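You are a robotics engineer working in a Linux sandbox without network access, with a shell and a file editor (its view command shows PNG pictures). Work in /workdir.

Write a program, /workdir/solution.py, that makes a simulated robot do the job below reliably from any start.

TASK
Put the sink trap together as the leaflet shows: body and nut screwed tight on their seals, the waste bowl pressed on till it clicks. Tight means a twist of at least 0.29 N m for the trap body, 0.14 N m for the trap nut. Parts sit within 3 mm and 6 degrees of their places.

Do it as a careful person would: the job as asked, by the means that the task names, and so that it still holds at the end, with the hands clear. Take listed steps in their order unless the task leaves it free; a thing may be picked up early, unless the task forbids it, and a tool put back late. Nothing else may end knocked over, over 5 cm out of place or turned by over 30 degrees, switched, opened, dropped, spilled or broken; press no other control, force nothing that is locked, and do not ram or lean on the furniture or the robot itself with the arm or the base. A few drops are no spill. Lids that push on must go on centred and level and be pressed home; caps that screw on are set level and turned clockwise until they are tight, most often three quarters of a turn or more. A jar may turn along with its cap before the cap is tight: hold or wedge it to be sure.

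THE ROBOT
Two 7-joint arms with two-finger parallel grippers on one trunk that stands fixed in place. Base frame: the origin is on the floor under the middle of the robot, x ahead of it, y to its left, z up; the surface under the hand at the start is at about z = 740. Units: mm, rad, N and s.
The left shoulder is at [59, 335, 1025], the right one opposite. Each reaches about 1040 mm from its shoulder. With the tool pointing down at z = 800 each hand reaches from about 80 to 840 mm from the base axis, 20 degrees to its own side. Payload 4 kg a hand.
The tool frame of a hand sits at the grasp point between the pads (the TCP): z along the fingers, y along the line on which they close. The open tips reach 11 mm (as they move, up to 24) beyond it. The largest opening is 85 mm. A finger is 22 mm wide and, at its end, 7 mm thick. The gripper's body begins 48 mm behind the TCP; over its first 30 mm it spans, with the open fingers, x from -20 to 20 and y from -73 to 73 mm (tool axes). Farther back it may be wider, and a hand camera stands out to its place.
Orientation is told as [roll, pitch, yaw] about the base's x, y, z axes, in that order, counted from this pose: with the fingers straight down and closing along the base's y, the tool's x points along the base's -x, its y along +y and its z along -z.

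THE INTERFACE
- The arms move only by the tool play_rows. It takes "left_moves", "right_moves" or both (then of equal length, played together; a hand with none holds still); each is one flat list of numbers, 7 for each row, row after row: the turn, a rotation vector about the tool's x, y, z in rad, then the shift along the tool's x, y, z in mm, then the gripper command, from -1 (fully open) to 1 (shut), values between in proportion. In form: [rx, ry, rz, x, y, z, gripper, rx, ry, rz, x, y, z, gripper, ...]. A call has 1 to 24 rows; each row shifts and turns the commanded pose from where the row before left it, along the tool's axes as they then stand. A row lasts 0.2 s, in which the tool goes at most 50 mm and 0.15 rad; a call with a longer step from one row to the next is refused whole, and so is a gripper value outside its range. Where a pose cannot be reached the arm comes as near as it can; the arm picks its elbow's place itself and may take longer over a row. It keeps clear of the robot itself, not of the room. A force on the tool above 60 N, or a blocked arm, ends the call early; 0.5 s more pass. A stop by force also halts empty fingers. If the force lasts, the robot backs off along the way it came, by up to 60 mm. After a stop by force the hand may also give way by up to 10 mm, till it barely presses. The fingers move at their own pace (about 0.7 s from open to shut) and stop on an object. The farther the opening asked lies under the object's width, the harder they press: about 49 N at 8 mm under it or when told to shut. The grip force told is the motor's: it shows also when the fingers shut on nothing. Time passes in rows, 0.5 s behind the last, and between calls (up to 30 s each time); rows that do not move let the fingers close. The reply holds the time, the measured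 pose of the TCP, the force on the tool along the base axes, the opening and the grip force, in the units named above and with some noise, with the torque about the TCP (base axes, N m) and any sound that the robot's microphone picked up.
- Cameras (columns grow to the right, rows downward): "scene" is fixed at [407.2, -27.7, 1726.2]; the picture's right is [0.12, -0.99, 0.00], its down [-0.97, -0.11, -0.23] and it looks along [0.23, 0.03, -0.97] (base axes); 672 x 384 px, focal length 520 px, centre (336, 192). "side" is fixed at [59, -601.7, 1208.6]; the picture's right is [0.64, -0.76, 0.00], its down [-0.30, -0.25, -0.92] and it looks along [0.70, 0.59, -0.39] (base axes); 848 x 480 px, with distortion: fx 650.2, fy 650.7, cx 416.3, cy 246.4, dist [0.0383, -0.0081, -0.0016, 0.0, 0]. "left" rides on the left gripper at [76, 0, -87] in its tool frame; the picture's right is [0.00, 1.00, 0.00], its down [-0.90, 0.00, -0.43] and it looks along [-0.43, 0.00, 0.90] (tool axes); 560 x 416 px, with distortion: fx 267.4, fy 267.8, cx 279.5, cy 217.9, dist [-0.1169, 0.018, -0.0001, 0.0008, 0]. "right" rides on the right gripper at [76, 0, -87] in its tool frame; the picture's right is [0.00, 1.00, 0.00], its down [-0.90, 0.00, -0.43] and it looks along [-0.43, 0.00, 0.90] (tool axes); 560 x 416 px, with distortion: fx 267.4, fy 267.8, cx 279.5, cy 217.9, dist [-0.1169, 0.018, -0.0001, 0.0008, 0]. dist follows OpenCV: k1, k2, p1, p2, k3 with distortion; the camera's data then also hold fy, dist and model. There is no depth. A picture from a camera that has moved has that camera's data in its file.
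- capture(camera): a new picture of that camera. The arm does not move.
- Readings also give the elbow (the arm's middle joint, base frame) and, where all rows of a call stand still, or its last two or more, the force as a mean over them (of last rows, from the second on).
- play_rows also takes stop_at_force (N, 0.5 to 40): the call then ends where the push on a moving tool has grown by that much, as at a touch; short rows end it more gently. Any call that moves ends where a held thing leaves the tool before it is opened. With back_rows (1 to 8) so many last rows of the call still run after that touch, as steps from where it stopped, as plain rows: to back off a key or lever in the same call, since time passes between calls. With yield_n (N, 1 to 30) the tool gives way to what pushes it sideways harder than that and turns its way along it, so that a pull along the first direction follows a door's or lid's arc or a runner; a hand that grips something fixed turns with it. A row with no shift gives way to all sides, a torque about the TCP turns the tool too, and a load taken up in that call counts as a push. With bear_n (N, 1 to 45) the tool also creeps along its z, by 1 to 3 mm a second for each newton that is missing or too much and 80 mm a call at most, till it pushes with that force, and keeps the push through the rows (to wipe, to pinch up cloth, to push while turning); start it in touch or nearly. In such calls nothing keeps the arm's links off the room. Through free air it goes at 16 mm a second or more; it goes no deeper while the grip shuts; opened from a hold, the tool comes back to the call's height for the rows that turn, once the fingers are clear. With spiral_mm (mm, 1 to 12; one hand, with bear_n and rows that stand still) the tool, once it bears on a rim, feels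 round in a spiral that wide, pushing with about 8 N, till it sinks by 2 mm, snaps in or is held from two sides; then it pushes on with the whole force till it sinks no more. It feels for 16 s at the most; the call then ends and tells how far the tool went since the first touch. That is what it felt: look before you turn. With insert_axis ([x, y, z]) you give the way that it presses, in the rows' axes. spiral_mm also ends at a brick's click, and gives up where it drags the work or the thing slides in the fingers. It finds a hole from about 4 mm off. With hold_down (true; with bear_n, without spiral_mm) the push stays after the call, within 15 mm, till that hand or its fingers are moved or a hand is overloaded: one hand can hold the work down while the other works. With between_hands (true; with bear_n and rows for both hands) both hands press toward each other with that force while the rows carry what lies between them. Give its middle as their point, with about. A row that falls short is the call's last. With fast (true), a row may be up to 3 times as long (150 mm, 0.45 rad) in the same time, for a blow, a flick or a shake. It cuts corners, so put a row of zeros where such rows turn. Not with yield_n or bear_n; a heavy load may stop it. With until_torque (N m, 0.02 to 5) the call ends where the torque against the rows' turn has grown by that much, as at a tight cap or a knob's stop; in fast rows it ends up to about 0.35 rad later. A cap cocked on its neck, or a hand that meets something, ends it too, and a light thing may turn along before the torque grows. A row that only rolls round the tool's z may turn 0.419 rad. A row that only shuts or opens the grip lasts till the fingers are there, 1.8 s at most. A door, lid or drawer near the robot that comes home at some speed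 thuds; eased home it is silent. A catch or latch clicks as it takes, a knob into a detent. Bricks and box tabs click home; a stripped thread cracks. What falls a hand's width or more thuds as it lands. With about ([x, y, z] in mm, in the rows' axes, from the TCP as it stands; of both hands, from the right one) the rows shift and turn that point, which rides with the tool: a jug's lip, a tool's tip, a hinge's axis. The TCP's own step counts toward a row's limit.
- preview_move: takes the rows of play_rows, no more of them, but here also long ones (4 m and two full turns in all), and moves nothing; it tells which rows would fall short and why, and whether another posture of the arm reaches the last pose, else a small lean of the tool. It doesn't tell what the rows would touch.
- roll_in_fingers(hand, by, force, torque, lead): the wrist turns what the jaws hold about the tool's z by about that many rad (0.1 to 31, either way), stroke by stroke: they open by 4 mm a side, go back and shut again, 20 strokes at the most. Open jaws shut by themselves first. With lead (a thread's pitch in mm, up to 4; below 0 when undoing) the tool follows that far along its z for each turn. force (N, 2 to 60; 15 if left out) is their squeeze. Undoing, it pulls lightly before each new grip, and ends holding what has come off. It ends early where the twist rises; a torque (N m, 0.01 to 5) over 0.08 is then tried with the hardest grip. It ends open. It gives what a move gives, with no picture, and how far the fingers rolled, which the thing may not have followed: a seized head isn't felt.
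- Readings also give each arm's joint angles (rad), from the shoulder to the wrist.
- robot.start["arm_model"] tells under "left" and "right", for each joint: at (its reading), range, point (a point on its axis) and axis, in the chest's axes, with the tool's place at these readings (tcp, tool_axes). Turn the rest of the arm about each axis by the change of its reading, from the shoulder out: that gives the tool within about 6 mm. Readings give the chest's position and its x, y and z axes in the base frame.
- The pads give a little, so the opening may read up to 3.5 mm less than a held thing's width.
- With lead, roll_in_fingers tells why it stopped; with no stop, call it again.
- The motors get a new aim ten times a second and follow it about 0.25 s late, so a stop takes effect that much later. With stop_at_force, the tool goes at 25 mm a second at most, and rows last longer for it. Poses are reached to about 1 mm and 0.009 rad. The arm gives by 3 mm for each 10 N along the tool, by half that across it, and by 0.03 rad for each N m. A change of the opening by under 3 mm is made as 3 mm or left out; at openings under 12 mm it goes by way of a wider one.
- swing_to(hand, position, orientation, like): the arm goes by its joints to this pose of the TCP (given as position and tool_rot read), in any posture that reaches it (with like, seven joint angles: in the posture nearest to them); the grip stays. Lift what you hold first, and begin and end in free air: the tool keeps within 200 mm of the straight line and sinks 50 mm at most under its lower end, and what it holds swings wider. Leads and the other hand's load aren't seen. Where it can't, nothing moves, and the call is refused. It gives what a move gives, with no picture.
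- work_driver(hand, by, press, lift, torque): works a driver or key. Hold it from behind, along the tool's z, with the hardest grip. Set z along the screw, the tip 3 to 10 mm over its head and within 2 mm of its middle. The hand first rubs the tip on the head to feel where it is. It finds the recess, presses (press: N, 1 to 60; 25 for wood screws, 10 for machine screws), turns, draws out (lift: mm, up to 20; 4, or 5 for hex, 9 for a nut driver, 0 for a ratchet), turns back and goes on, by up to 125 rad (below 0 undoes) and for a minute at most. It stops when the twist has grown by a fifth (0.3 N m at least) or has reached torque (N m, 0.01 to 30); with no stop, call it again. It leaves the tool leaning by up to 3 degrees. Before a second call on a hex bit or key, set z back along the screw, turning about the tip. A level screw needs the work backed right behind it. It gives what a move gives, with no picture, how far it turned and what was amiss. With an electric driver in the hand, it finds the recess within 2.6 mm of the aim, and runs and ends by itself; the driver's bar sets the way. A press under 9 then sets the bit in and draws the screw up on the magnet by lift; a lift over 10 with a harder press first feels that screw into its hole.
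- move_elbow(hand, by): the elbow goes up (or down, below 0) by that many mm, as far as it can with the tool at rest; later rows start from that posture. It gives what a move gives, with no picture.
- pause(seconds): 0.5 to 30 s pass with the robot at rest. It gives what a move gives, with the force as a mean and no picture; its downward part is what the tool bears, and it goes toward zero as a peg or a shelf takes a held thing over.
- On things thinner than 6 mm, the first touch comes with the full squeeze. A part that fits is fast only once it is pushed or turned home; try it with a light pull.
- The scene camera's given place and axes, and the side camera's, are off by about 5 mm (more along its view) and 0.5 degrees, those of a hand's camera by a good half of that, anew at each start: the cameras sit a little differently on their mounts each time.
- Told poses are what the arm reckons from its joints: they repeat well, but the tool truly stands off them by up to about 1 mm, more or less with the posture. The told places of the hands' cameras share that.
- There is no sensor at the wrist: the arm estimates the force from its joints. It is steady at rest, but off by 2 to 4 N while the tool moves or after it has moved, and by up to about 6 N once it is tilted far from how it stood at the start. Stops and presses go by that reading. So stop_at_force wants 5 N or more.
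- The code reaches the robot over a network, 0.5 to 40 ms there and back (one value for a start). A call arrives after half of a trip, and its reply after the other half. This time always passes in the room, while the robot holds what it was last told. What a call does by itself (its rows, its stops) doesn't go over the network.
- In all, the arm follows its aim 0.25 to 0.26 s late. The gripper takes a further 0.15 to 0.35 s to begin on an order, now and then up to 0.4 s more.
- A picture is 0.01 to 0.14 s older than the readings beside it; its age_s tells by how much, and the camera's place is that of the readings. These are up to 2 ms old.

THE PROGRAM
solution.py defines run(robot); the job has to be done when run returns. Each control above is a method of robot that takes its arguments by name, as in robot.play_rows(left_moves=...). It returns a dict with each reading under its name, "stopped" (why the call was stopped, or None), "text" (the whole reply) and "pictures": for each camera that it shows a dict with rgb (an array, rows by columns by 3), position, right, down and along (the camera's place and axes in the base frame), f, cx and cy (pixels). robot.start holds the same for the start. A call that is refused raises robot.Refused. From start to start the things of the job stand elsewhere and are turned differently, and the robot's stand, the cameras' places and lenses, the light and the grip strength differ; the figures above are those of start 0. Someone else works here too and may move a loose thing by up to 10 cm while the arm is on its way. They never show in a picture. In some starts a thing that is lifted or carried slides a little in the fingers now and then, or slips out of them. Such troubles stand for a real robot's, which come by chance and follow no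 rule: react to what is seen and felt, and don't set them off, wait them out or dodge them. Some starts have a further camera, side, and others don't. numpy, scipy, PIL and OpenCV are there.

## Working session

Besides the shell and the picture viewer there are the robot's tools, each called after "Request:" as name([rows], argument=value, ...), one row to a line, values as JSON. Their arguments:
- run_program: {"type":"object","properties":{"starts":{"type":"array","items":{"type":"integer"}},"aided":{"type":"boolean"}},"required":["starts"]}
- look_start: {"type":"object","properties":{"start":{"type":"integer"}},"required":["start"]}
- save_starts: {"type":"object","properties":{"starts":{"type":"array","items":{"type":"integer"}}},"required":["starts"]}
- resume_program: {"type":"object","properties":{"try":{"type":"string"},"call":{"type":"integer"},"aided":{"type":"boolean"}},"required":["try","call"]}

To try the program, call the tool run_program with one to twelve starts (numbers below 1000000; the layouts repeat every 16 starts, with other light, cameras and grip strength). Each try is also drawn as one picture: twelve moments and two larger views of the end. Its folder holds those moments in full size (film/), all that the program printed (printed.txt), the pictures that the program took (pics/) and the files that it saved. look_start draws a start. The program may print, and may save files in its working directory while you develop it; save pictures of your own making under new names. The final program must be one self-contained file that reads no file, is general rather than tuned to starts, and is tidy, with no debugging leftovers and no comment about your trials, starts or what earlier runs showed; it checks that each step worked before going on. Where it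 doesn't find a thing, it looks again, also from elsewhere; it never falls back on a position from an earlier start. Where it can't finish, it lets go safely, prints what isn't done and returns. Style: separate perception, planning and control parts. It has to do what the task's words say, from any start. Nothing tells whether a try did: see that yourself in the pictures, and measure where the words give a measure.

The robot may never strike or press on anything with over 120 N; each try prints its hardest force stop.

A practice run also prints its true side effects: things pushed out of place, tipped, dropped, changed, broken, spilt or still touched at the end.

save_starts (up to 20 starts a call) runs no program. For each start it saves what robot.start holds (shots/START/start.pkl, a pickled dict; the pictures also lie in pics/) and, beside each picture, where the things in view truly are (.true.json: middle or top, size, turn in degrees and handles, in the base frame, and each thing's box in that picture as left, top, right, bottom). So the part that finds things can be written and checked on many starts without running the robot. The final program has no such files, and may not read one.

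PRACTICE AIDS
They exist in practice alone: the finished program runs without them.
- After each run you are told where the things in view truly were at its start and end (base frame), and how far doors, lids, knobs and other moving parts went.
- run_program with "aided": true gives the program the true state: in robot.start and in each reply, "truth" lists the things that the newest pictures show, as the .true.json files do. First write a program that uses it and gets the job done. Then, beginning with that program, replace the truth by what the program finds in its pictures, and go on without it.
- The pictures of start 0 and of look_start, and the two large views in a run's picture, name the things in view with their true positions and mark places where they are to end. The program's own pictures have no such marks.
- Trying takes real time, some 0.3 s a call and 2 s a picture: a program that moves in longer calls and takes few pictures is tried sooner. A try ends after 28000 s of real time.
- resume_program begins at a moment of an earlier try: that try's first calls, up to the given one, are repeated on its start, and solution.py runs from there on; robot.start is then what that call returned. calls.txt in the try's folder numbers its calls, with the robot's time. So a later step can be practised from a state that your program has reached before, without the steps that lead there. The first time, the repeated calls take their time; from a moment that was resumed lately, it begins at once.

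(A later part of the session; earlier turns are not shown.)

View /workdir/view/scenes0.png

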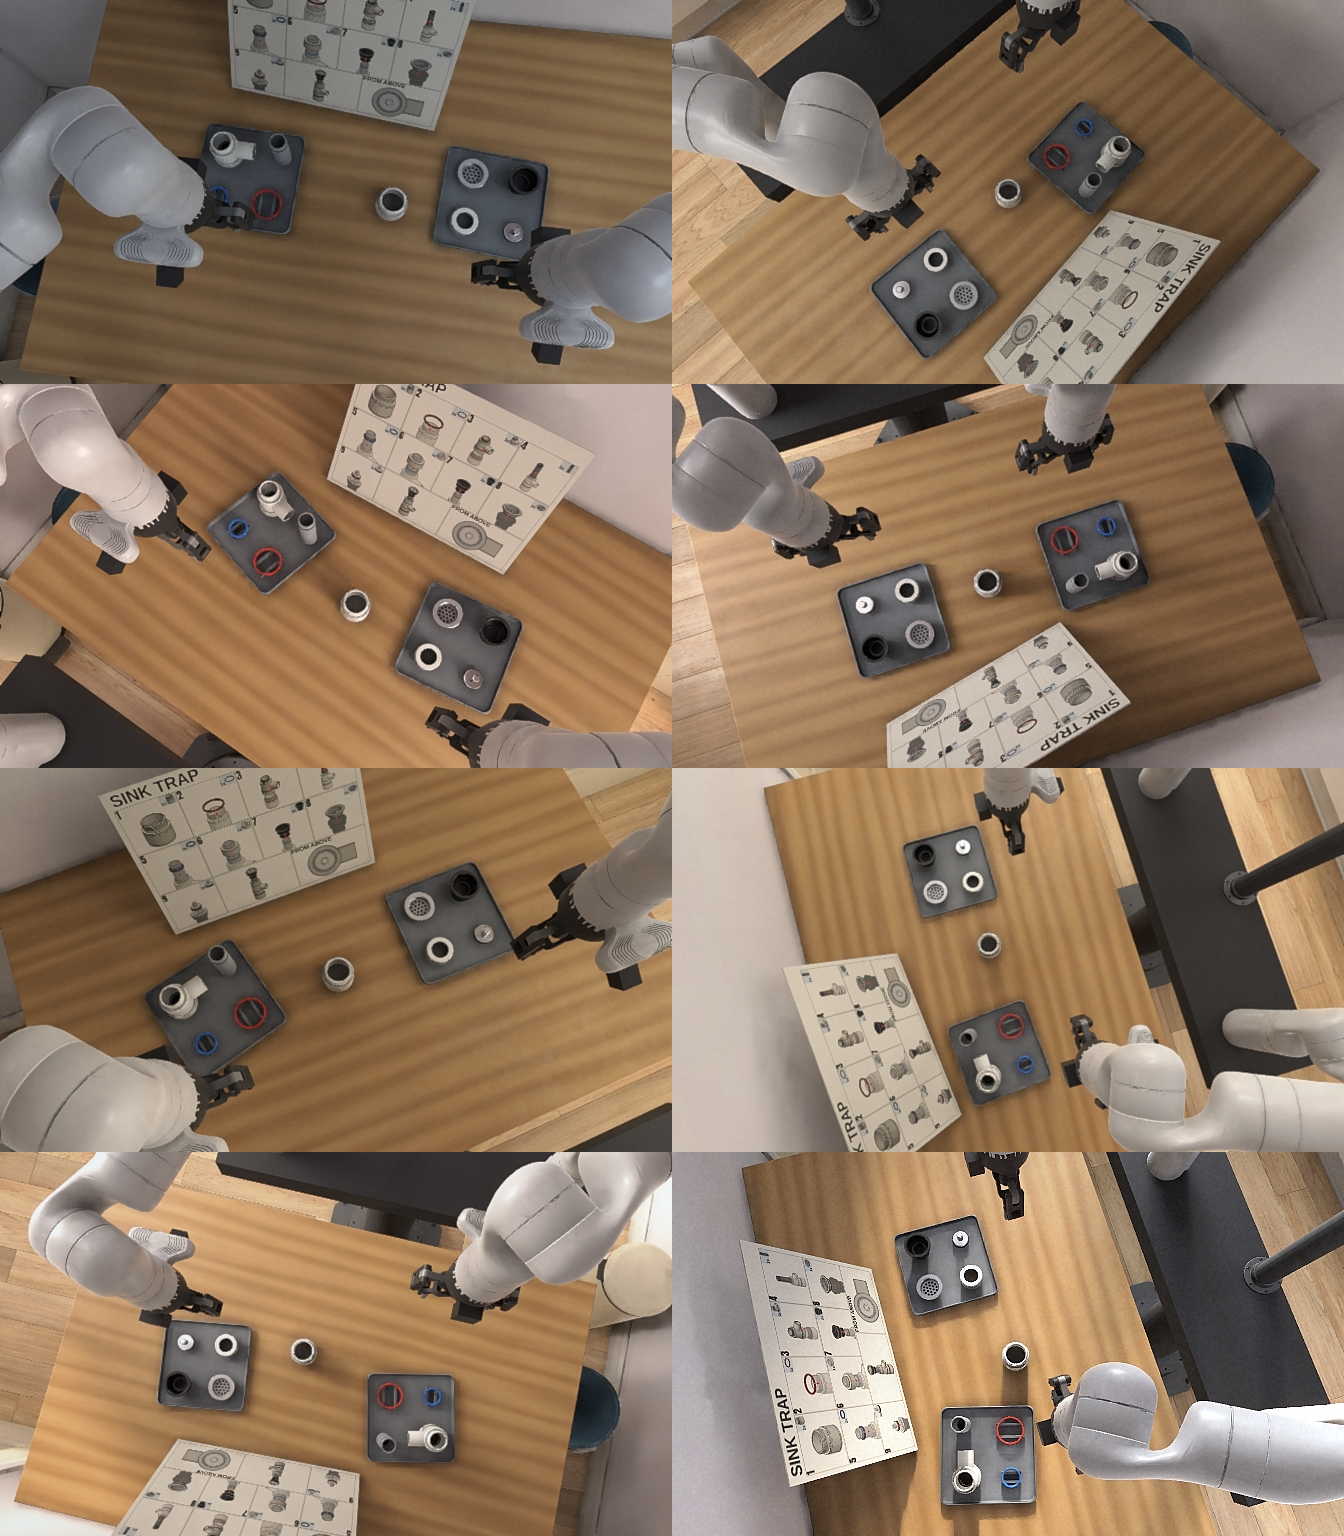

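View /workdir/view/scenes1.png

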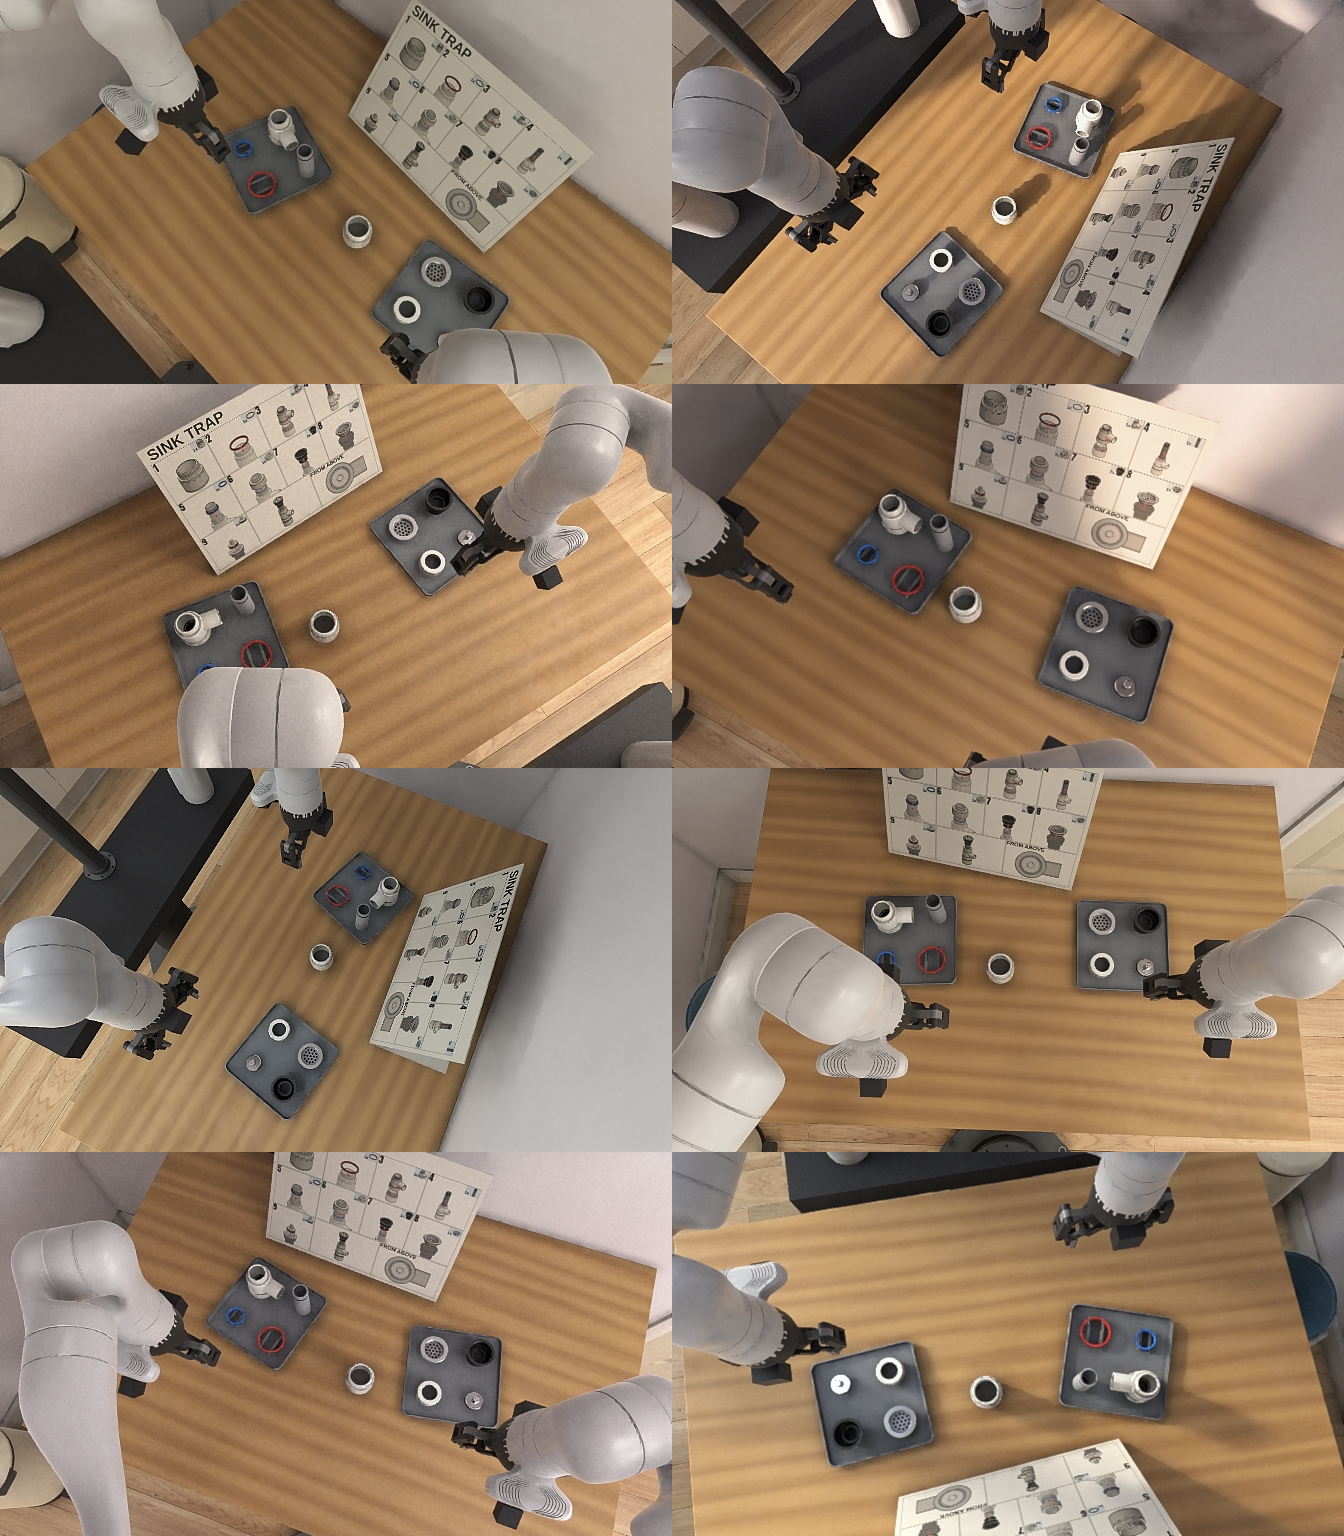

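```bash
cd /workdir; python3 -c "
import json,pickle
for i in range(16):
    s=pickle.load(open(f'shots/{i}/start.pkl','rb'))
    th={}
    for c in s['pictures']:
        for t in json.load(open(f'shots/{i}/pics/000_{c}.true.json'))['things']:
            th[(t['name'],tuple(t['centre']))]=t
    print('---',i,list(s['pictures']), s['left_position'], s['right_position'], s['chest position'])
    for k in sorted(th): t=th[k]; print('  ',t['name'],t['centre'],t['size'],t['yaw'],t['tilt'],t['foot_top_z'])
"
```

```text
--- 0 ['scene', 'right', 'left', 'side'] [513.9, 175.6, 1032.1] [480.0, -255.0, 1028.7] [0.1, 0.0, 1024.9]
   cup seal [598.0, 141.0, 754.0] [58.0, 58.0, 5.0] -92.0 0 [752.0, 757.0]
   dip pipe [697.0, 123.0, 794.0] [32.0, 32.0, 100.0] -92.0 0 [744.0, 844.0]
   parts tray [648.0, 187.0, 746.0] [200.0, 200.0, 12.0] -92.0 0 [740.0, 752.0]
   parts tray [650.0, -289.0, 746.0] [200.0, 200.0, 12.0] -96.0 0 [740.0, 752.0]
   pipe seal [602.0, 237.0, 755.0] [40.0, 40.0, 6.0] -92.0 0 [752.0, 758.0]
   trap body [693.0, 217.0, 781.0] [85.0, 58.0, 74.0] -92.0 0 [744.0, 818.0]
   trap cup [624.0, -96.0, 767.0] [58.0, 58.0, 54.0] -7.0 0 [740.0, 794.0]
   trap nut [607.0, -236.0, 755.0] [50.0, 50.0, 22.0] -96.0 0 [744.0, 766.0]
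   waste bowl [693.0, -339.0, 765.0] [58.0, 58.0, 42.0] -96.0 0 [744.0, 786.0]
   waste stopper [597.0, -332.0, 760.0] [39.0, 39.0, 32.0] -96.0 0 [744.0, 776.0]
   waste strainer [702.0, -248.0, 752.0] [59.0, 59.0, 17.0] -96.0 0 [744.0, 761.0]
--- 1 ['scene', 'right', 'left', 'side'] [450.9, 84.4, 1082.2] [487.6, -240.0, 1041.5] [0.0, 0.1, 1024.9]
   cup seal [553.0, 78.0, 754.0] [58.0, 58.0, 5.0] -86.0 0 [752.0, 757.0]
   dip pipe [654.0, 70.0, 794.0] [32.0, 32.0, 100.0] -86.0 0 [744.0, 844.0]
   leaflet [835.0, -124.0, 873.0] [420.0, 193.0, 265.0] -86.0 0 [740.0, 1005.0]
   parts tray [583.0, -327.0, 746.0] [200.0, 200.0, 12.0] -93.0 0 [740.0, 752.0]
   parts tray [598.0, 129.0, 746.0] [200.0, 200.0, 12.0] -86.0 0 [740.0, 752.0]
   pipe seal [547.0, 173.0, 755.0] [40.0, 40.0, 6.0] -86.0 0 [752.0, 758.0]
   trap body [639.0, 164.0, 781.0] [85.0, 58.0, 74.0] -86.0 0 [744.0, 818.0]
   trap cup [539.0, -64.0, 767.0] [58.0, 58.0, 54.0] 4.0 0 [740.0, 794.0]
   trap nut [537.0, -276.0, 755.0] [50.0, 50.0, 22.0] -93.0 0 [744.0, 766.0]
   waste bowl [628.0, -376.0, 765.0] [58.0, 58.0, 42.0] -93.0 0 [744.0, 786.0]
   waste stopper [532.0, -372.0, 760.0] [39.0, 39.0, 32.0] -93.0 0 [744.0, 776.0]
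   waste strainer [633.0, -284.0, 752.0] [59.0, 59.0, 17.0] -93.0 0 [744.0, 761.0]
--- 2 ['scene', 'right', 'left', 'side'] [490.4, 234.5, 1007.6] [466.8, -278.6, 1095.6] [-0.1, 0.1, 1024.8]
   cup seal [579.0, 167.0, 754.0] [58.0, 58.0, 5.0] -105.0 0 [752.0, 757.0]
   dip pipe [671.0, 127.0, 794.0] [32.0, 32.0, 100.0] -105.0 0 [744.0, 844.0]
   parts tray [638.0, 200.0, 746.0] [200.0, 200.0, 12.0] -105.0 0 [740.0, 752.0]
   parts tray [644.0, -247.0, 746.0] [200.0, 200.0, 12.0] -83.0 0 [740.0, 752.0]
   pipe seal [604.0, 259.0, 755.0] [40.0, 40.0, 6.0] -105.0 0 [752.0, 758.0]
   trap body [689.0, 220.0, 781.0] [85.0, 58.0, 74.0] -105.0 0 [744.0, 818.0]
   trap cup [598.0, -34.0, 767.0] [58.0, 58.0, 54.0] -38.0 0 [740.0, 794.0]
   trap nut [590.0, -206.0, 755.0] [50.0, 50.0, 22.0] -83.0 0 [744.0, 766.0]
   waste bowl [697.0, -287.0, 765.0] [58.0, 58.0, 42.0] -83.0 0 [744.0, 786.0]
   waste stopper [602.0, -301.0, 760.0] [39.0, 39.0, 32.0] -83.0 0 [744.0, 776.0]
   waste strainer [685.0, -195.0, 752.0] [59.0, 59.0, 17.0] -83.0 0 [744.0, 761.0]
--- 3 ['scene', 'right', 'left', 'side'] [500.5, 212.2, 1019.0] [518.6, -162.2, 1008.0] [0.1, -0.2, 1025.0]
   cup seal [587.0, 227.0, 754.0] [58.0, 58.0, 5.0] -90.0 0 [752.0, 757.0]
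   dip pipe [687.0, 213.0, 794.0] [32.0, 32.0, 100.0] -90.0 0 [744.0, 844.0]
   leaflet [889.0, -25.0, 873.0] [420.0, 193.0, 265.0] -78.0 0 [740.0, 1005.0]
   parts tray [635.0, -175.0, 746.0] [200.0, 200.0, 12.0] -90.0 0 [740.0, 752.0]
   parts tray [635.0, 275.0, 746.0] [200.0, 200.0, 12.0] -90.0 0 [740.0, 752.0]
   pipe seal [587.0, 323.0, 755.0] [40.0, 40.0, 6.0] -90.0 0 [752.0, 758.0]
   trap body [679.0, 308.0, 781.0] [85.0, 58.0, 74.0] -90.0 0 [744.0, 818.0]
   trap cup [625.0, 40.0, 767.0] [58.0, 58.0, 54.0] 70.0 0 [740.0, 794.0]
   trap nut [587.0, -127.0, 755.0] [50.0, 50.0, 22.0] -90.0 0 [744.0, 766.0]
   waste bowl [683.0, -221.0, 765.0] [58.0, 58.0, 42.0] -90.0 0 [744.0, 786.0]
   waste stopper [587.0, -223.0, 760.0] [39.0, 39.0, 32.0] -90.0 0 [744.0, 776.0]
   waste strainer [683.0, -129.0, 752.0] [59.0, 59.0, 17.0] -90.0 0 [744.0, 761.0]
--- 4 ['scene', 'right', 'left', 'side'] [472.5, 268.3, 1083.7] [491.7, -232.7, 1046.7] [0.2, 0.1, 1024.7]
   cup seal [619.0, 204.0, 754.0] [58.0, 58.0, 5.0] -77.0 0 [752.0, 757.0]
   dip pipe [720.0, 213.0, 794.0] [32.0, 32.0, 100.0] -77.0 0 [744.0, 844.0]
   parts tray [638.0, -219.0, 746.0] [200.0, 200.0, 12.0] -91.0 0 [740.0, 752.0]
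   parts tray [655.0, 261.0, 746.0] [200.0, 200.0, 12.0] -77.0 0 [740.0, 752.0]
   pipe seal [597.0, 297.0, 755.0] [40.0, 40.0, 6.0] -77.0 0 [752.0, 758.0]
   trap body [691.0, 303.0, 781.0] [85.0, 58.0, 74.0] -77.0 0 [744.0, 818.0]
   trap cup [622.0, 25.0, 767.0] [58.0, 58.0, 54.0] -168.0 0 [740.0, 794.0]
   trap nut [590.0, -171.0, 755.0] [50.0, 50.0, 22.0] -91.0 0 [744.0, 766.0]
   waste bowl [685.0, -266.0, 765.0] [58.0, 58.0, 42.0] -91.0 0 [744.0, 786.0]
   waste stopper [589.0, -267.0, 760.0] [39.0, 39.0, 32.0] -91.0 0 [744.0, 776.0]
   waste strainer [686.0, -174.0, 752.0] [59.0, 59.0, 17.0] -91.0 0 [744.0, 761.0]
--- 5 ['scene', 'right', 'left', 'side'] [488.4, 237.2, 1023.2] [499.8, -214.1, 995.9] [0.1, 0.1, 1024.8]
   cup seal [600.0, 167.0, 754.0] [58.0, 58.0, 5.0] -86.0 0 [752.0, 757.0]
   dip pipe [700.0, 161.0, 794.0] [32.0, 32.0, 100.0] -86.0 0 [744.0, 844.0]
   parts tray [639.0, -247.0, 746.0] [200.0, 200.0, 12.0] -90.0 0 [740.0, 752.0]
   parts tray [644.0, 219.0, 746.0] [200.0, 200.0, 12.0] -86.0 0 [740.0, 752.0]
   pipe seal [592.0, 263.0, 755.0] [40.0, 40.0, 6.0] -86.0 0 [752.0, 758.0]
   trap body [685.0, 255.0, 781.0] [85.0, 58.0, 74.0] -86.0 0 [744.0, 818.0]
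   trap cup [596.0, -35.0, 767.0] [58.0, 58.0, 54.0] -6.0 0 [740.0, 794.0]
   trap nut [591.0, -199.0, 755.0] [50.0, 50.0, 22.0] -90.0 0 [744.0, 766.0]
   waste bowl [686.0, -293.0, 765.0] [58.0, 58.0, 42.0] -90.0 0 [744.0, 786.0]
   waste stopper [590.0, -295.0, 760.0] [39.0, 39.0, 32.0] -90.0 0 [744.0, 776.0]
   waste strainer [687.0, -201.0, 752.0] [59.0, 59.0, 17.0] -90.0 0 [744.0, 761.0]
--- 6 ['scene', 'right', 'left', 'side'] [449.7, 95.6, 1086.7] [548.6, -336.4, 1011.9] [-0.0, -0.0, 1024.7]
   cup seal [618.0, 75.0, 754.0] [58.0, 58.0, 5.0] -78.0 0 [752.0, 757.0]
   dip pipe [719.0, 83.0, 794.0] [32.0, 32.0, 100.0] -78.0 0 [744.0, 844.0]
   leaflet [911.0, -158.0, 873.0] [420.0, 193.0, 265.0] -87.0 0 [740.0, 1005.0]
   parts tray [647.0, -357.0, 746.0] [200.0, 200.0, 12.0] -81.0 0 [740.0, 752.0]
   parts tray [654.0, 132.0, 746.0] [200.0, 200.0, 12.0] -78.0 0 [740.0, 752.0]
   pipe seal [597.0, 169.0, 755.0] [40.0, 40.0, 6.0] -78.0 0 [752.0, 758.0]
   trap body [690.0, 173.0, 781.0] [85.0, 58.0, 74.0] -78.0 0 [744.0, 818.0]
   trap cup [566.0, -140.0, 767.0] [58.0, 58.0, 54.0] -15.0 0 [740.0, 794.0]
   trap nut [592.0, -317.0, 755.0] [50.0, 50.0, 22.0] -81.0 0 [744.0, 766.0]
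   waste bowl [701.0, -395.0, 765.0] [58.0, 58.0, 42.0] -81.0 0 [744.0, 786.0]
   waste stopper [607.0, -412.0, 760.0] [39.0, 39.0, 32.0] -81.0 0 [744.0, 776.0]
   waste strainer [687.0, -304.0, 752.0] [59.0, 59.0, 17.0] -81.0 0 [744.0, 761.0]
--- 7 ['scene', 'right', 'left', 'side'] [510.4, 187.5, 995.7] [503.7, -204.5, 1048.8] [-0.0, 0.1, 1024.9]
   cup seal [598.0, 173.0, 754.0] [58.0, 58.0, 5.0] -105.0 0 [752.0, 757.0]
   dip pipe [691.0, 134.0, 794.0] [32.0, 32.0, 100.0] -105.0 0 [744.0, 844.0]
   parts tray [635.0, -225.0, 746.0] [200.0, 200.0, 12.0] -90.0 0 [740.0, 752.0]
   parts tray [656.0, 208.0, 746.0] [200.0, 200.0, 12.0] -105.0 0 [740.0, 752.0]
   pipe seal [622.0, 266.0, 755.0] [40.0, 40.0, 6.0] -105.0 0 [752.0, 758.0]
   trap body [707.0, 228.0, 781.0] [85.0, 58.0, 74.0] -105.0 0 [744.0, 818.0]
   trap cup [543.0, 25.0, 767.0] [58.0, 58.0, 54.0] -78.0 0 [740.0, 794.0]
   trap nut [587.0, -177.0, 755.0] [50.0, 50.0, 22.0] -90.0 0 [744.0, 766.0]
   waste bowl [683.0, -271.0, 765.0] [58.0, 58.0, 42.0] -90.0 0 [744.0, 786.0]
   waste stopper [587.0, -273.0, 760.0] [39.0, 39.0, 32.0] -90.0 0 [744.0, 776.0]
   waste strainer [683.0, -179.0, 752.0] [59.0, 59.0, 17.0] -90.0 0 [744.0, 761.0]
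--- 8 ['scene', 'right', 'left', 'side'] [503.1, 204.8, 1035.0] [468.0, -276.4, 1064.6] [0.0, 0.1, 1024.8]
   cup seal [571.0, 191.0, 754.0] [58.0, 58.0, 5.0] -109.0 0 [752.0, 757.0]
   dip pipe [661.0, 145.0, 794.0] [32.0, 32.0, 100.0] -109.0 0 [744.0, 844.0]
   parts tray [632.0, 221.0, 746.0] [200.0, 200.0, 12.0] -109.0 0 [740.0, 752.0]
   parts tray [634.0, -245.0, 746.0] [200.0, 200.0, 12.0] -85.0 0 [740.0, 752.0]
   pipe seal [602.0, 282.0, 755.0] [40.0, 40.0, 6.0] -109.0 0 [752.0, 758.0]
   trap body [684.0, 237.0, 781.0] [85.0, 58.0, 74.0] -109.0 0 [744.0, 818.0]
   trap cup [632.0, -28.0, 767.0] [58.0, 58.0, 54.0] -149.0 0 [740.0, 794.0]
   trap nut [583.0, -201.0, 755.0] [50.0, 50.0, 22.0] -85.0 0 [744.0, 766.0]
   waste bowl [686.0, -287.0, 765.0] [58.0, 58.0, 42.0] -85.0 0 [744.0, 786.0]
   waste stopper [590.0, -297.0, 760.0] [39.0, 39.0, 32.0] -85.0 0 [744.0, 776.0]
   waste strainer [678.0, -195.0, 752.0] [59.0, 59.0, 17.0] -85.0 0 [744.0, 761.0]
--- 9 ['scene', 'right', 'left', 'side'] [490.3, 233.5, 1047.9] [439.9, -132.2, 1058.3] [0.0, 0.0, 1025.0]
   cup seal [547.0, 267.0, 754.0] [58.0, 58.0, 5.0] -77.0 0 [752.0, 757.0]
   dip pipe [648.0, 276.0, 794.0] [32.0, 32.0, 100.0] -77.0 0 [744.0, 844.0]
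   leaflet [848.0, 158.0, 873.0] [420.0, 193.0, 265.0] -83.0 0 [740.0, 1005.0]
   parts tray [583.0, -156.0, 746.0] [200.0, 200.0, 12.0] -97.0 0 [740.0, 752.0]
   parts tray [583.0, 325.0, 746.0] [200.0, 200.0, 12.0] -77.0 0 [740.0, 752.0]
   pipe seal [526.0, 361.0, 755.0] [40.0, 40.0, 6.0] -77.0 0 [752.0, 758.0]
   trap body [619.0, 366.0, 781.0] [85.0, 58.0, 74.0] -77.0 0 [744.0, 818.0]
   trap cup [587.0, 72.0, 767.0] [58.0, 58.0, 54.0] 73.0 0 [740.0, 794.0]
   trap nut [541.0, -102.0, 755.0] [50.0, 50.0, 22.0] -97.0 0 [744.0, 766.0]
   waste bowl [625.0, -207.0, 765.0] [58.0, 58.0, 42.0] -97.0 0 [744.0, 786.0]
   waste stopper [529.0, -197.0, 760.0] [39.0, 39.0, 32.0] -97.0 0 [744.0, 776.0]
   waste strainer [636.0, -116.0, 752.0] [59.0, 59.0, 17.0] -97.0 0 [744.0, 761.0]
--- 10 ['scene', 'right', 'left', 'side'] [423.2, 179.2, 1070.7] [505.0, -200.2, 1001.8] [0.1, -0.0, 1024.8]
   cup seal [600.0, 188.0, 754.0] [58.0, 58.0, 5.0] -98.0 0 [752.0, 757.0]
   dip pipe [697.0, 161.0, 794.0] [32.0, 32.0, 100.0] -98.0 0 [744.0, 844.0]
   parts tray [640.0, -251.0, 746.0] [200.0, 200.0, 12.0] -84.0 0 [740.0, 752.0]
   parts tray [655.0, 229.0, 746.0] [200.0, 200.0, 12.0] -98.0 0 [740.0, 752.0]
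   pipe seal [614.0, 283.0, 755.0] [40.0, 40.0, 6.0] -98.0 0 [752.0, 758.0]
   trap body [703.0, 255.0, 781.0] [85.0, 58.0, 74.0] -98.0 0 [744.0, 818.0]
   trap cup [583.0, 48.0, 767.0] [58.0, 58.0, 54.0] 84.0 0 [740.0, 794.0]
   trap nut [587.0, -208.0, 755.0] [50.0, 50.0, 22.0] -84.0 0 [744.0, 766.0]
   waste bowl [692.0, -291.0, 765.0] [58.0, 58.0, 42.0] -84.0 0 [744.0, 786.0]
   waste stopper [597.0, -304.0, 760.0] [39.0, 39.0, 32.0] -84.0 0 [744.0, 776.0]
   waste strainer [682.0, -200.0, 752.0] [59.0, 59.0, 17.0] -84.0 0 [744.0, 761.0]
--- 11 ['scene', 'right', 'left', 'side'] [486.4, 241.3, 1052.6] [419.0, -189.0, 1101.2] [0.1, -0.0, 1024.7]
   cup seal [647.0, 170.0, 754.0] [58.0, 58.0, 5.0] -95.0 0 [752.0, 757.0]
   dip pipe [745.0, 147.0, 794.0] [32.0, 32.0, 100.0] -95.0 0 [744.0, 844.0]
   parts tray [699.0, 213.0, 746.0] [200.0, 200.0, 12.0] -95.0 0 [740.0, 752.0]
   pipe seal [655.0, 265.0, 755.0] [40.0, 40.0, 6.0] -95.0 0 [752.0, 758.0]
   trap body [746.0, 242.0, 781.0] [85.0, 58.0, 74.0] -95.0 0 [744.0, 818.0]
   trap cup [652.0, 49.0, 767.0] [58.0, 58.0, 54.0] -21.0 0 [740.0, 794.0]
   trap nut [642.0, -175.0, 755.0] [50.0, 50.0, 22.0] -84.0 0 [744.0, 766.0]
   waste bowl [747.0, -259.0, 765.0] [58.0, 58.0, 42.0] -84.0 0 [744.0, 786.0]
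   waste stopper [651.0, -271.0, 760.0] [39.0, 39.0, 32.0] -84.0 0 [744.0, 776.0]
   waste strainer [738.0, -168.0, 752.0] [59.0, 59.0, 17.0] -84.0 0 [744.0, 761.0]
--- 12 ['scene', 'right', 'left', 'side'] [520.2, 157.2, 1001.4] [480.0, -255.6, 1026.8] [0.0, -0.0, 1024.8]
   cup seal [576.0, 193.0, 754.0] [58.0, 58.0, 5.0] -109.0 0 [752.0, 757.0]
   dip pipe [666.0, 147.0, 794.0] [32.0, 32.0, 100.0] -109.0 0 [744.0, 844.0]
   leaflet [892.0, 92.0, 873.0] [420.0, 193.0, 265.0] -87.0 0 [740.0, 1005.0]
   parts tray [637.0, -245.0, 746.0] [200.0, 200.0, 12.0] -103.0 0 [740.0, 752.0]
   parts tray [638.0, 222.0, 746.0] [200.0, 200.0, 12.0] -109.0 0 [740.0, 752.0]
   pipe seal [608.0, 284.0, 755.0] [40.0, 40.0, 6.0] -109.0 0 [752.0, 758.0]
   trap body [690.0, 238.0, 781.0] [85.0, 58.0, 74.0] -109.0 0 [744.0, 818.0]
   trap cup [613.0, 18.0, 767.0] [58.0, 58.0, 54.0] 59.0 0 [740.0, 794.0]
   trap nut [600.0, -188.0, 755.0] [50.0, 50.0, 22.0] -103.0 0 [744.0, 766.0]
   waste bowl [673.0, -301.0, 765.0] [58.0, 58.0, 42.0] -103.0 0 [744.0, 786.0]
   waste stopper [579.0, -281.0, 760.0] [39.0, 39.0, 32.0] -103.0 0 [744.0, 776.0]
   waste strainer [694.0, -211.0, 752.0] [59.0, 59.0, 17.0] -103.0 0 [744.0, 761.0]
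--- 13 ['scene', 'right', 'left', 'side'] [426.4, 171.6, 1078.9] [485.6, -245.9, 1028.2] [-0.1, 0.0, 1024.9]
   cup seal [585.0, 184.0, 754.0] [58.0, 58.0, 5.0] -87.0 0 [752.0, 757.0]
   dip pipe [686.0, 176.0, 794.0] [32.0, 32.0, 100.0] -87.0 0 [744.0, 844.0]
   parts tray [630.0, 235.0, 746.0] [200.0, 200.0, 12.0] -87.0 0 [740.0, 752.0]
   parts tray [635.0, -225.0, 746.0] [200.0, 200.0, 12.0] -90.0 0 [740.0, 752.0]
   pipe seal [580.0, 280.0, 755.0] [40.0, 40.0, 6.0] -87.0 0 [752.0, 758.0]
   trap body [672.0, 270.0, 781.0] [85.0, 58.0, 74.0] -87.0 0 [744.0, 818.0]
   trap cup [571.0, 38.0, 767.0] [58.0, 58.0, 54.0] -63.0 0 [740.0, 794.0]
   trap nut [587.0, -177.0, 755.0] [50.0, 50.0, 22.0] -90.0 0 [744.0, 766.0]
   waste bowl [683.0, -271.0, 765.0] [58.0, 58.0, 42.0] -90.0 0 [744.0, 786.0]
   waste stopper [587.0, -273.0, 760.0] [39.0, 39.0, 32.0] -90.0 0 [744.0, 776.0]
   waste strainer [683.0, -179.0, 752.0] [59.0, 59.0, 17.0] -90.0 0 [744.0, 761.0]
--- 14 ['scene', 'right', 'left', 'side'] [512.0, 342.9, 1002.5] [518.9, -159.8, 1029.3] [-0.0, -0.0, 1024.8]
   cup seal [637.0, 274.0, 754.0] [58.0, 58.0, 5.0] -105.0 0 [752.0, 757.0]
   dip pipe [730.0, 235.0, 794.0] [32.0, 32.0, 100.0] -105.0 0 [744.0, 844.0]
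   parts tray [692.0, -118.0, 746.0] [200.0, 200.0, 12.0] -80.0 0 [740.0, 752.0]
   parts tray [696.0, 308.0, 746.0] [200.0, 200.0, 12.0] -105.0 0 [740.0, 752.0]
   pipe seal [661.0, 367.0, 755.0] [40.0, 40.0, 6.0] -105.0 0 [752.0, 758.0]
   trap body [746.0, 329.0, 781.0] [85.0, 58.0, 74.0] -105.0 0 [744.0, 818.0]
   trap cup [617.0, 65.0, 767.0] [58.0, 58.0, 54.0] -12.0 0 [740.0, 794.0]
   trap nut [636.0, -80.0, 755.0] [50.0, 50.0, 22.0] -80.0 0 [744.0, 766.0]
   waste bowl [748.0, -155.0, 765.0] [58.0, 58.0, 42.0] -80.0 0 [744.0, 786.0]
   waste stopper [654.0, -174.0, 760.0] [39.0, 39.0, 32.0] -80.0 0 [744.0, 776.0]
   waste strainer [731.0, -65.0, 752.0] [59.0, 59.0, 17.0] -80.0 0 [744.0, 761.0]
--- 15 ['scene', 'right', 'left', 'side'] [453.8, 69.9, 1057.0] [538.7, -370.2, 1019.8] [0.1, 0.1, 1024.5]
   cup seal [538.0, 93.0, 754.0] [58.0, 58.0, 5.0] -109.0 0 [752.0, 757.0]
   dip pipe [628.0, 47.0, 794.0] [32.0, 32.0, 100.0] -109.0 0 [744.0, 844.0]
   parts tray [597.0, -349.0, 746.0] [200.0, 200.0, 12.0] -85.0 0 [740.0, 752.0]
   parts tray [599.0, 123.0, 746.0] [200.0, 200.0, 12.0] -109.0 0 [740.0, 752.0]
   pipe seal [569.0, 183.0, 755.0] [40.0, 40.0, 6.0] -109.0 0 [752.0, 758.0]
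   trap body [651.0, 139.0, 781.0] [85.0, 58.0, 74.0] -109.0 0 [744.0, 818.0]
   trap cup [616.0, -132.0, 767.0] [58.0, 58.0, 54.0] 102.0 0 [740.0, 794.0]
   trap nut [546.0, -305.0, 755.0] [50.0, 50.0, 22.0] -85.0 0 [744.0, 766.0]
   waste bowl [649.0, -391.0, 765.0] [58.0, 58.0, 42.0] -85.0 0 [744.0, 786.0]
   waste stopper [553.0, -401.0, 760.0] [39.0, 39.0, 32.0] -85.0 0 [744.0, 776.0]
   waste strainer [642.0, -299.0, 752.0] [59.0, 59.0, 17.0] -85.0 0 [744.0, 761.0]
```

```bash
cd /workdir; mkdir -p dev; cat > dev/base.py <<'EOF'
import numpy as np, cv2, pickle
from scipy.spatial.transform import Rotation as Rot
R0 = np.diag([-1.0, 1.0, -1.0])
def rpy_to_R(rpy): return Rot.from_euler('xyz', rpy).as_matrix() @ R0
def R_to_rpy(R): return Rot.from_matrix(R @ R0.T).as_euler('xyz')
def grip_cmd(gap): return float(np.clip(1 - 2 * gap / 85.0, -1, 1))
class Bot:
    def __init__(s, robot):
        s.r = robot; s.last = robot.start; s.grip = {'left': -1.0, 'right': -1.0}; s.n = 0
        s.truth = {}
        s.note(robot.start)
    def note(s, rep):
        for t in rep.get('truth') or []:
            s.truth[t['name']] = t
        if 'left_position' in rep: s.last = rep
        return rep
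    def pose(s, h):
        return np.array(s.last[h + '_position'], float), rpy_to_R(s.last[h + '_tool_rot'])
    def rows(s, h, p1, R1, step=40.0, turn=0.14, grip=None):
        p, R = s.pose(h)
        if grip is not None: s.grip[h] = grip
        rv = Rot.from_matrix(R.T @ R1).as_rotvec()
        n = int(max(1, np.ceil(np.linalg.norm(p1 - p) / step), np.ceil(np.linalg.norm(rv) / turn)))
        out = []
        for i in range(n):
            Ri = R @ Rot.from_rotvec(rv * i / n).as_matrix()
            out.append(list(rv / n) + list(Ri.T @ (p1 - p) / n) + [s.grip[h]])
        return out
    def play(s, h, rows, **kw):
        rep = s.note(s.r.play_rows(**{h + '_moves': [float(x) for r in rows for x in r]}, **kw))
        return rep
    def move(s, h, p1, R1=None, step=40.0, turn=0.14, grip=None, **kw):
        p1 = np.array(p1, float)
        if R1 is None: R1 = s.pose(h)[1]
        while True:
            rows = s.rows(h, p1, R1, step, turn, grip)
            rep = s.play(h, rows[:24], **kw)
            if len(rows) <= 24 or rep['stopped']: break
        p, R = s.pose(h)
        print(h, 'move', np.round(p1, 1), 'err', np.round(p - p1, 1), np.round(Rot.from_matrix(R @ R1.T).as_rotvec(), 3), 'F', rep[h + '_wrist_force'], rep['stopped'])
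        return rep
    def set_grip(s, h, g):
        s.grip[h] = g
        rep = s.play(h, [[0] * 6 + [g]])
        print(h, 'grip', g, 'gap', rep[h + '_finger_gap'], 'force', rep[h + '_grip_force'], rep[h + '_position'], rep[h + '_wrist_force'], rep['stopped'])
        return rep
    def snap(s, cam, name):
        rep = s.note(s.r.capture(camera=cam))
        pic = rep['pictures'][cam]
        pickle.dump({'pic': pic, 'rep': {k: v for k, v in rep.items() if k != 'pictures'}}, open(f'{name}.pkl', 'wb'))
        cv2.imwrite(f'{name}.png', pic['rgb'][:, :, ::-1])
        return pic
def cam_pose(target, dist, R):
    along = R @ np.array([-0.43, 0, 0.903])
    return np.array(target, float) - dist * along - R @ np.array([76, 0, -87.0])
EOF
cat > dev/e1.py <<'EOF'
def run(robot):
    b = Bot(robot)
    print([m for m in dir(robot) if not m.startswith('_')])
    # leaflet of start 3
    c = np.array([889.0, -25, 873]); yaw = np.radians(12)
    Rz = Rot.from_euler('z', yaw).as_matrix()
    rep = b.move('left', [480, 380, 1050])
    print(rep['text']); print(list(rep['pictures']))
    R = rpy_to_R([0, -0.6, yaw])
    k = 0
    for dz in (55, -10, -75):
        for dy in (140, 45, -45, -140):
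            tgt = c + Rz @ np.array([-25 + dz * 0.45, dy, dz])
            b.move('right', cam_pose(tgt, 190, R), R)
            b.snap('right', f'leaf{k}'); k += 1
    b.move('right', [500, -200, 1000], rpy_to_R([0, 0, 0]))
EOF
cat dev/base.py dev/e1.py > solution.py
```

```text
(no output)
```

Request:
look_start(start=3)

```text
t: 0.0
left_position: [500.5, 212.2, 1019.0]
left_tool_rot: [0.0, 0.0, 0.0]
left_wrist_force: [-0.3, 0.0, -0.1]
left_wrist_torque: [0.0, -0.05, -0.01]
left_finger_gap: 85.3
left_grip_force: 0.0
left_joint angles: [-0.279, 0.51, -0.866, 1.459, 0.391, 1.353, 2.532]
left_elbow: [250.9, 393.2, 1394.0]
right_position: [518.6, -162.2, 1008.0]
right_tool_rot: [0.001, -0.002, 0.002]
right_wrist_force: [-0.3, 0.1, -0.2]
right_wrist_torque: [-0.03, -0.04, 0.01]
right_finger_gap: 85.3
right_grip_force: 0.2
right_joint angles: [-0.077, 0.555, -0.721, 1.372, 0.363, 1.347, 2.496]
right_elbow: [276.9, -353.0, 1384.8]
chest position: [0.1, -0.2, 1025.0]
chest axes: [[1.0, 0.0004, 0.0], [-0.0004, 1.0, 0.0], [0.0, 0.0, 1.0]]
pictures: runs/002_start3/pics/000_scene.png, runs/002_start3/pics/000_right.png, runs/002_start3/pics/000_left.png, runs/002_start3/pics/000_side.png
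```

Request:
run_program(starts=[3], aided=true)

```text
start 3: the program ran to its end; ended at 26 s after 26 calls; force stops 0; side effects: none; picture: runs/003_start3/film.png
truly, at the start (base frame, mm): trap cup middle [625.0, 40.0, 767.0], turned 70.0 degrees; cup seal middle [587.0, 227.0, 754.0], turned -90.0 degrees; dip pipe middle [687.0, 213.0, 794.0], turned -90.0 degrees; pipe seal middle [587.0, 323.0, 755.0], turned -90.0 degrees; waste strainer middle [683.0, -129.0, 752.0], turned -90.0 degrees; waste stopper middle [587.0, -223.0, 760.0], turned -90.0 degrees; trap body middle [679.0, 308.0, 781.0], turned -90.0 degrees; trap nut middle [587.0, -127.0, 755.0], turned -90.0 degrees; waste bowl middle [683.0, -221.0, 765.0], turned -90.0 degrees; parts tray middle [635.0, -175.0, 746.0], turned -90.0 degrees; parts tray middle [635.0, 275.0, 746.0], turned -90.0 degrees; leaflet middle [889.0, -25.0, 873.0], turned -78.0 degrees
truly, at the end (base frame, mm): trap cup middle [625.0, 40.0, 767.0], turned 70.0 degrees; cup seal middle [587.0, 227.0, 754.0], turned -90.0 degrees; dip pipe middle [687.0, 213.0, 794.0], turned -90.0 degrees; pipe seal middle [587.0, 323.0, 755.0], turned -90.0 degrees; waste strainer middle [683.0, -129.0, 752.0], turned -90.0 degrees; waste stopper middle [587.0, -223.0, 760.0], turned -90.0 degrees; trap body middle [679.0, 308.0, 781.0], turned -90.0 degrees; trap nut middle [587.0, -127.0, 755.0], turned -90.0 degrees; waste bowl middle [683.0, -221.0, 765.0], turned -90.0 degrees; parts tray middle [635.0, -175.0, 746.0], turned -90.0 degrees; parts tray middle [635.0, 275.0, 746.0], turned -90.0 degrees
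['Refused', 'start']
left move [ 480.  380. 1050.] err [-1.1  0.2  0.4] [-0.003 -0.002 -0.   ] F [-0.7, 0.5, -1.3] None
t: 1.6
left_position: [478.9, 380.2, 1050.4]
left_tool_rot: [-0.003, -0.002, 0.0]
left_wrist_force: [-0.7, 0.5, -1.3]
left_wrist_torque: [-0.01, -0.02, -0.02]
left_finger_gap: 85.3
left_grip_force: 0.1
left_joint angles: [-0.733, 0.407, -0.899, 1.494, 0.318, 1.393, 2.958]
left_elbow: [174.9, 444.1, 1413.1]
right_position: [518.6, -162.3, 1008.0]
right_tool_rot: [0.001, 0.0, 0.002]
right_wrist_force: [-0.5, 1.7, 0.0]
right_wrist_torque: [-0.27, -0.01, 0.06]
right_finger_gap: 85.3
right_grip_force: 0.0
right_joint angles: [-0.077, 0.557, -0.719, 1.37, 0.363, 1.347, 2.496]
right_elbow: [277.1, -354.1, 1384.0]
left joints allow a turn about the tool's z of: [0.698, -6.283]
chest position: [-0.0, -0.2, 1025.0]
chest axes: [[1.0, 0.0, 0.0001], [0.0, 1.0, 0.0], [-0.0001, 0.0, 1.0]]
[]
right move [808.3 101.  994.6] err [-0.9 -0.9  0. ] [-0.002  0.001 -0.004] F [-1.2, 0.3, 0.0] None
right move [828.1   8.1 994.6] err [1.2 1.6 0.5] [0.007 0.001 0.004] F [-0.9, 1.0, 0.3] None
right move [846.8 -80.  994.6] err [ 0.2 -0.9  0.4] [-0.004  0.    -0.001] F [0.5, 1.1, 0.0] None
right move [ 866.6 -172.9  994.6] err [ 0.   0.2 -1.2] [ 0.002 -0.002  0.002] F [-0.1, 0.7, 0.4] None
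right move [779.7  94.9 929.6] err [ 0.5 -0.  -0.7] [-0.008  0.    -0.002] F [-0.2, 1.1, 1.0] None
right move [799.5   2.  929.6] err [-0.5  0.1  0.7] [ 0.003 -0.006  0.001] F [0.0, 0.4, 1.1] None
right move [818.2 -86.1 929.6] err [ 0.2  0.3 -0.6] [ 0.002  0.003 -0.002] F [0.0, 0.7, 1.0] None
right move [ 837.9 -179.   929.6] err [-0.   0.5 -1.2] [ 0.001  0.003 -0.002] F [-0.6, 0.9, 1.2] None
right move [751.1  88.8 864.6] err [-0.4 -1.8  1.7] [ 0.002 -0.002  0.002] F [-0.2, 1.3, 0.7] None
right move [770.9  -4.1 864.6] err [-0.7  0.6 -0.4] [ 0.004 -0.001  0.005] F [0.4, 0.3, 0.5] None
right move [789.6 -92.1 864.6] err [0.7 0.6 0.6] [-0.007 -0.002  0.   ] F [-0.4, 1.0, 1.0] None
right move [ 809.3 -185.1  864.6] err [-1.1 -0.  -0.9] [-0.001  0.003 -0.003] F [-0.2, 0.6, -0.5] None
right move [ 500. -200. 1000.] err [-0.2 -0.6  0.7] [ 0.002 -0.002  0.   ] F [0.9, 2.4, 0.1] None
```

```bash
cd /workdir; ls -R runs/003_start3 | head -80; cat runs/003_start3/calls.txt | head
```

```text
runs/003_start3:
calls.txt
film
film.png
leaf0.pkl
leaf0.png
leaf1.pkl
leaf1.png
leaf10.pkl
leaf10.png
leaf11.pkl
leaf11.png
leaf2.pkl
leaf2.png
leaf3.pkl
leaf3.png
leaf4.pkl
leaf4.png
leaf5.pkl
leaf5.png
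leaf6.pkl
leaf6.png
leaf7.pkl
leaf7.png
leaf8.pkl
leaf8.png
leaf9.pkl
leaf9.png
pics
printed.txt
solution.py

runs/003_start3/film:
00_0s.png
01_0s.png
02_6s.png
03_6s.png
04_13s.png
05_13s.png
06_18s.png
07_18s.png
08_26s.png
09_26s.png
10_26s.png
11_26s.png

runs/003_start3/pics:
000_left.json
000_left.png
000_right.json
000_right.png
000_scene.json
000_scene.png
000_side.json
000_side.png
003_right.json
003_right.png
006_right.json
006_right.png
008_right.json
008_right.png
010_right.json
010_right.png
012_right.json
012_right.png
015_right.json
015_right.png
017_right.json
017_right.png
019_right.json
019_right.png
022_right.json
022_right.png
024_right.json
024_right.png
026_right.json
026_right.png
028_right.json
028_right.png
1 1.6 s play_rows
2 4.4 s play_rows
3 4.4 s capture
4 6.5 s play_rows
5 6.5 s capture
6 7.8 s play_rows
7 7.8 s capture
8 9.1 s play_rows
9 9.1 s capture
10 11.2 s play_rows
```

```bash
cd /workdir; cat > dev/mos.py <<'EOF'
import sys
from PIL import Image
out=sys.argv[1]; cols=int(sys.argv[2]); sc=float(sys.argv[3]); files=sys.argv[4:]
rot = False
if files[0]=='-r': rot=True; files=files[1:]
ims=[Image.open(f).convert('RGB') for f in files]
if rot: ims=[i.rotate(180) for i in ims]
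ims=[i.resize((int(i.width*sc),int(i.height*sc)),Image.LANCZOS) for i in ims]
w=max(i.width for i in ims); h=max(i.height for i in ims)
W=Image.new('RGB',(w*cols,h*((len(ims)+cols-1)//cols)))
for k,i in enumerate(ims): W.paste(i,((k%cols)*w,(k//cols)*h))
W.save(out)
EOF
cd runs/003_start3; python3 ../../dev/mos.py ../../view/a.png 2 1.5 -r leaf0.png leaf2.png leaf4.png leaf6.png leaf8.png leaf10.png
```

```text
(no output)
```

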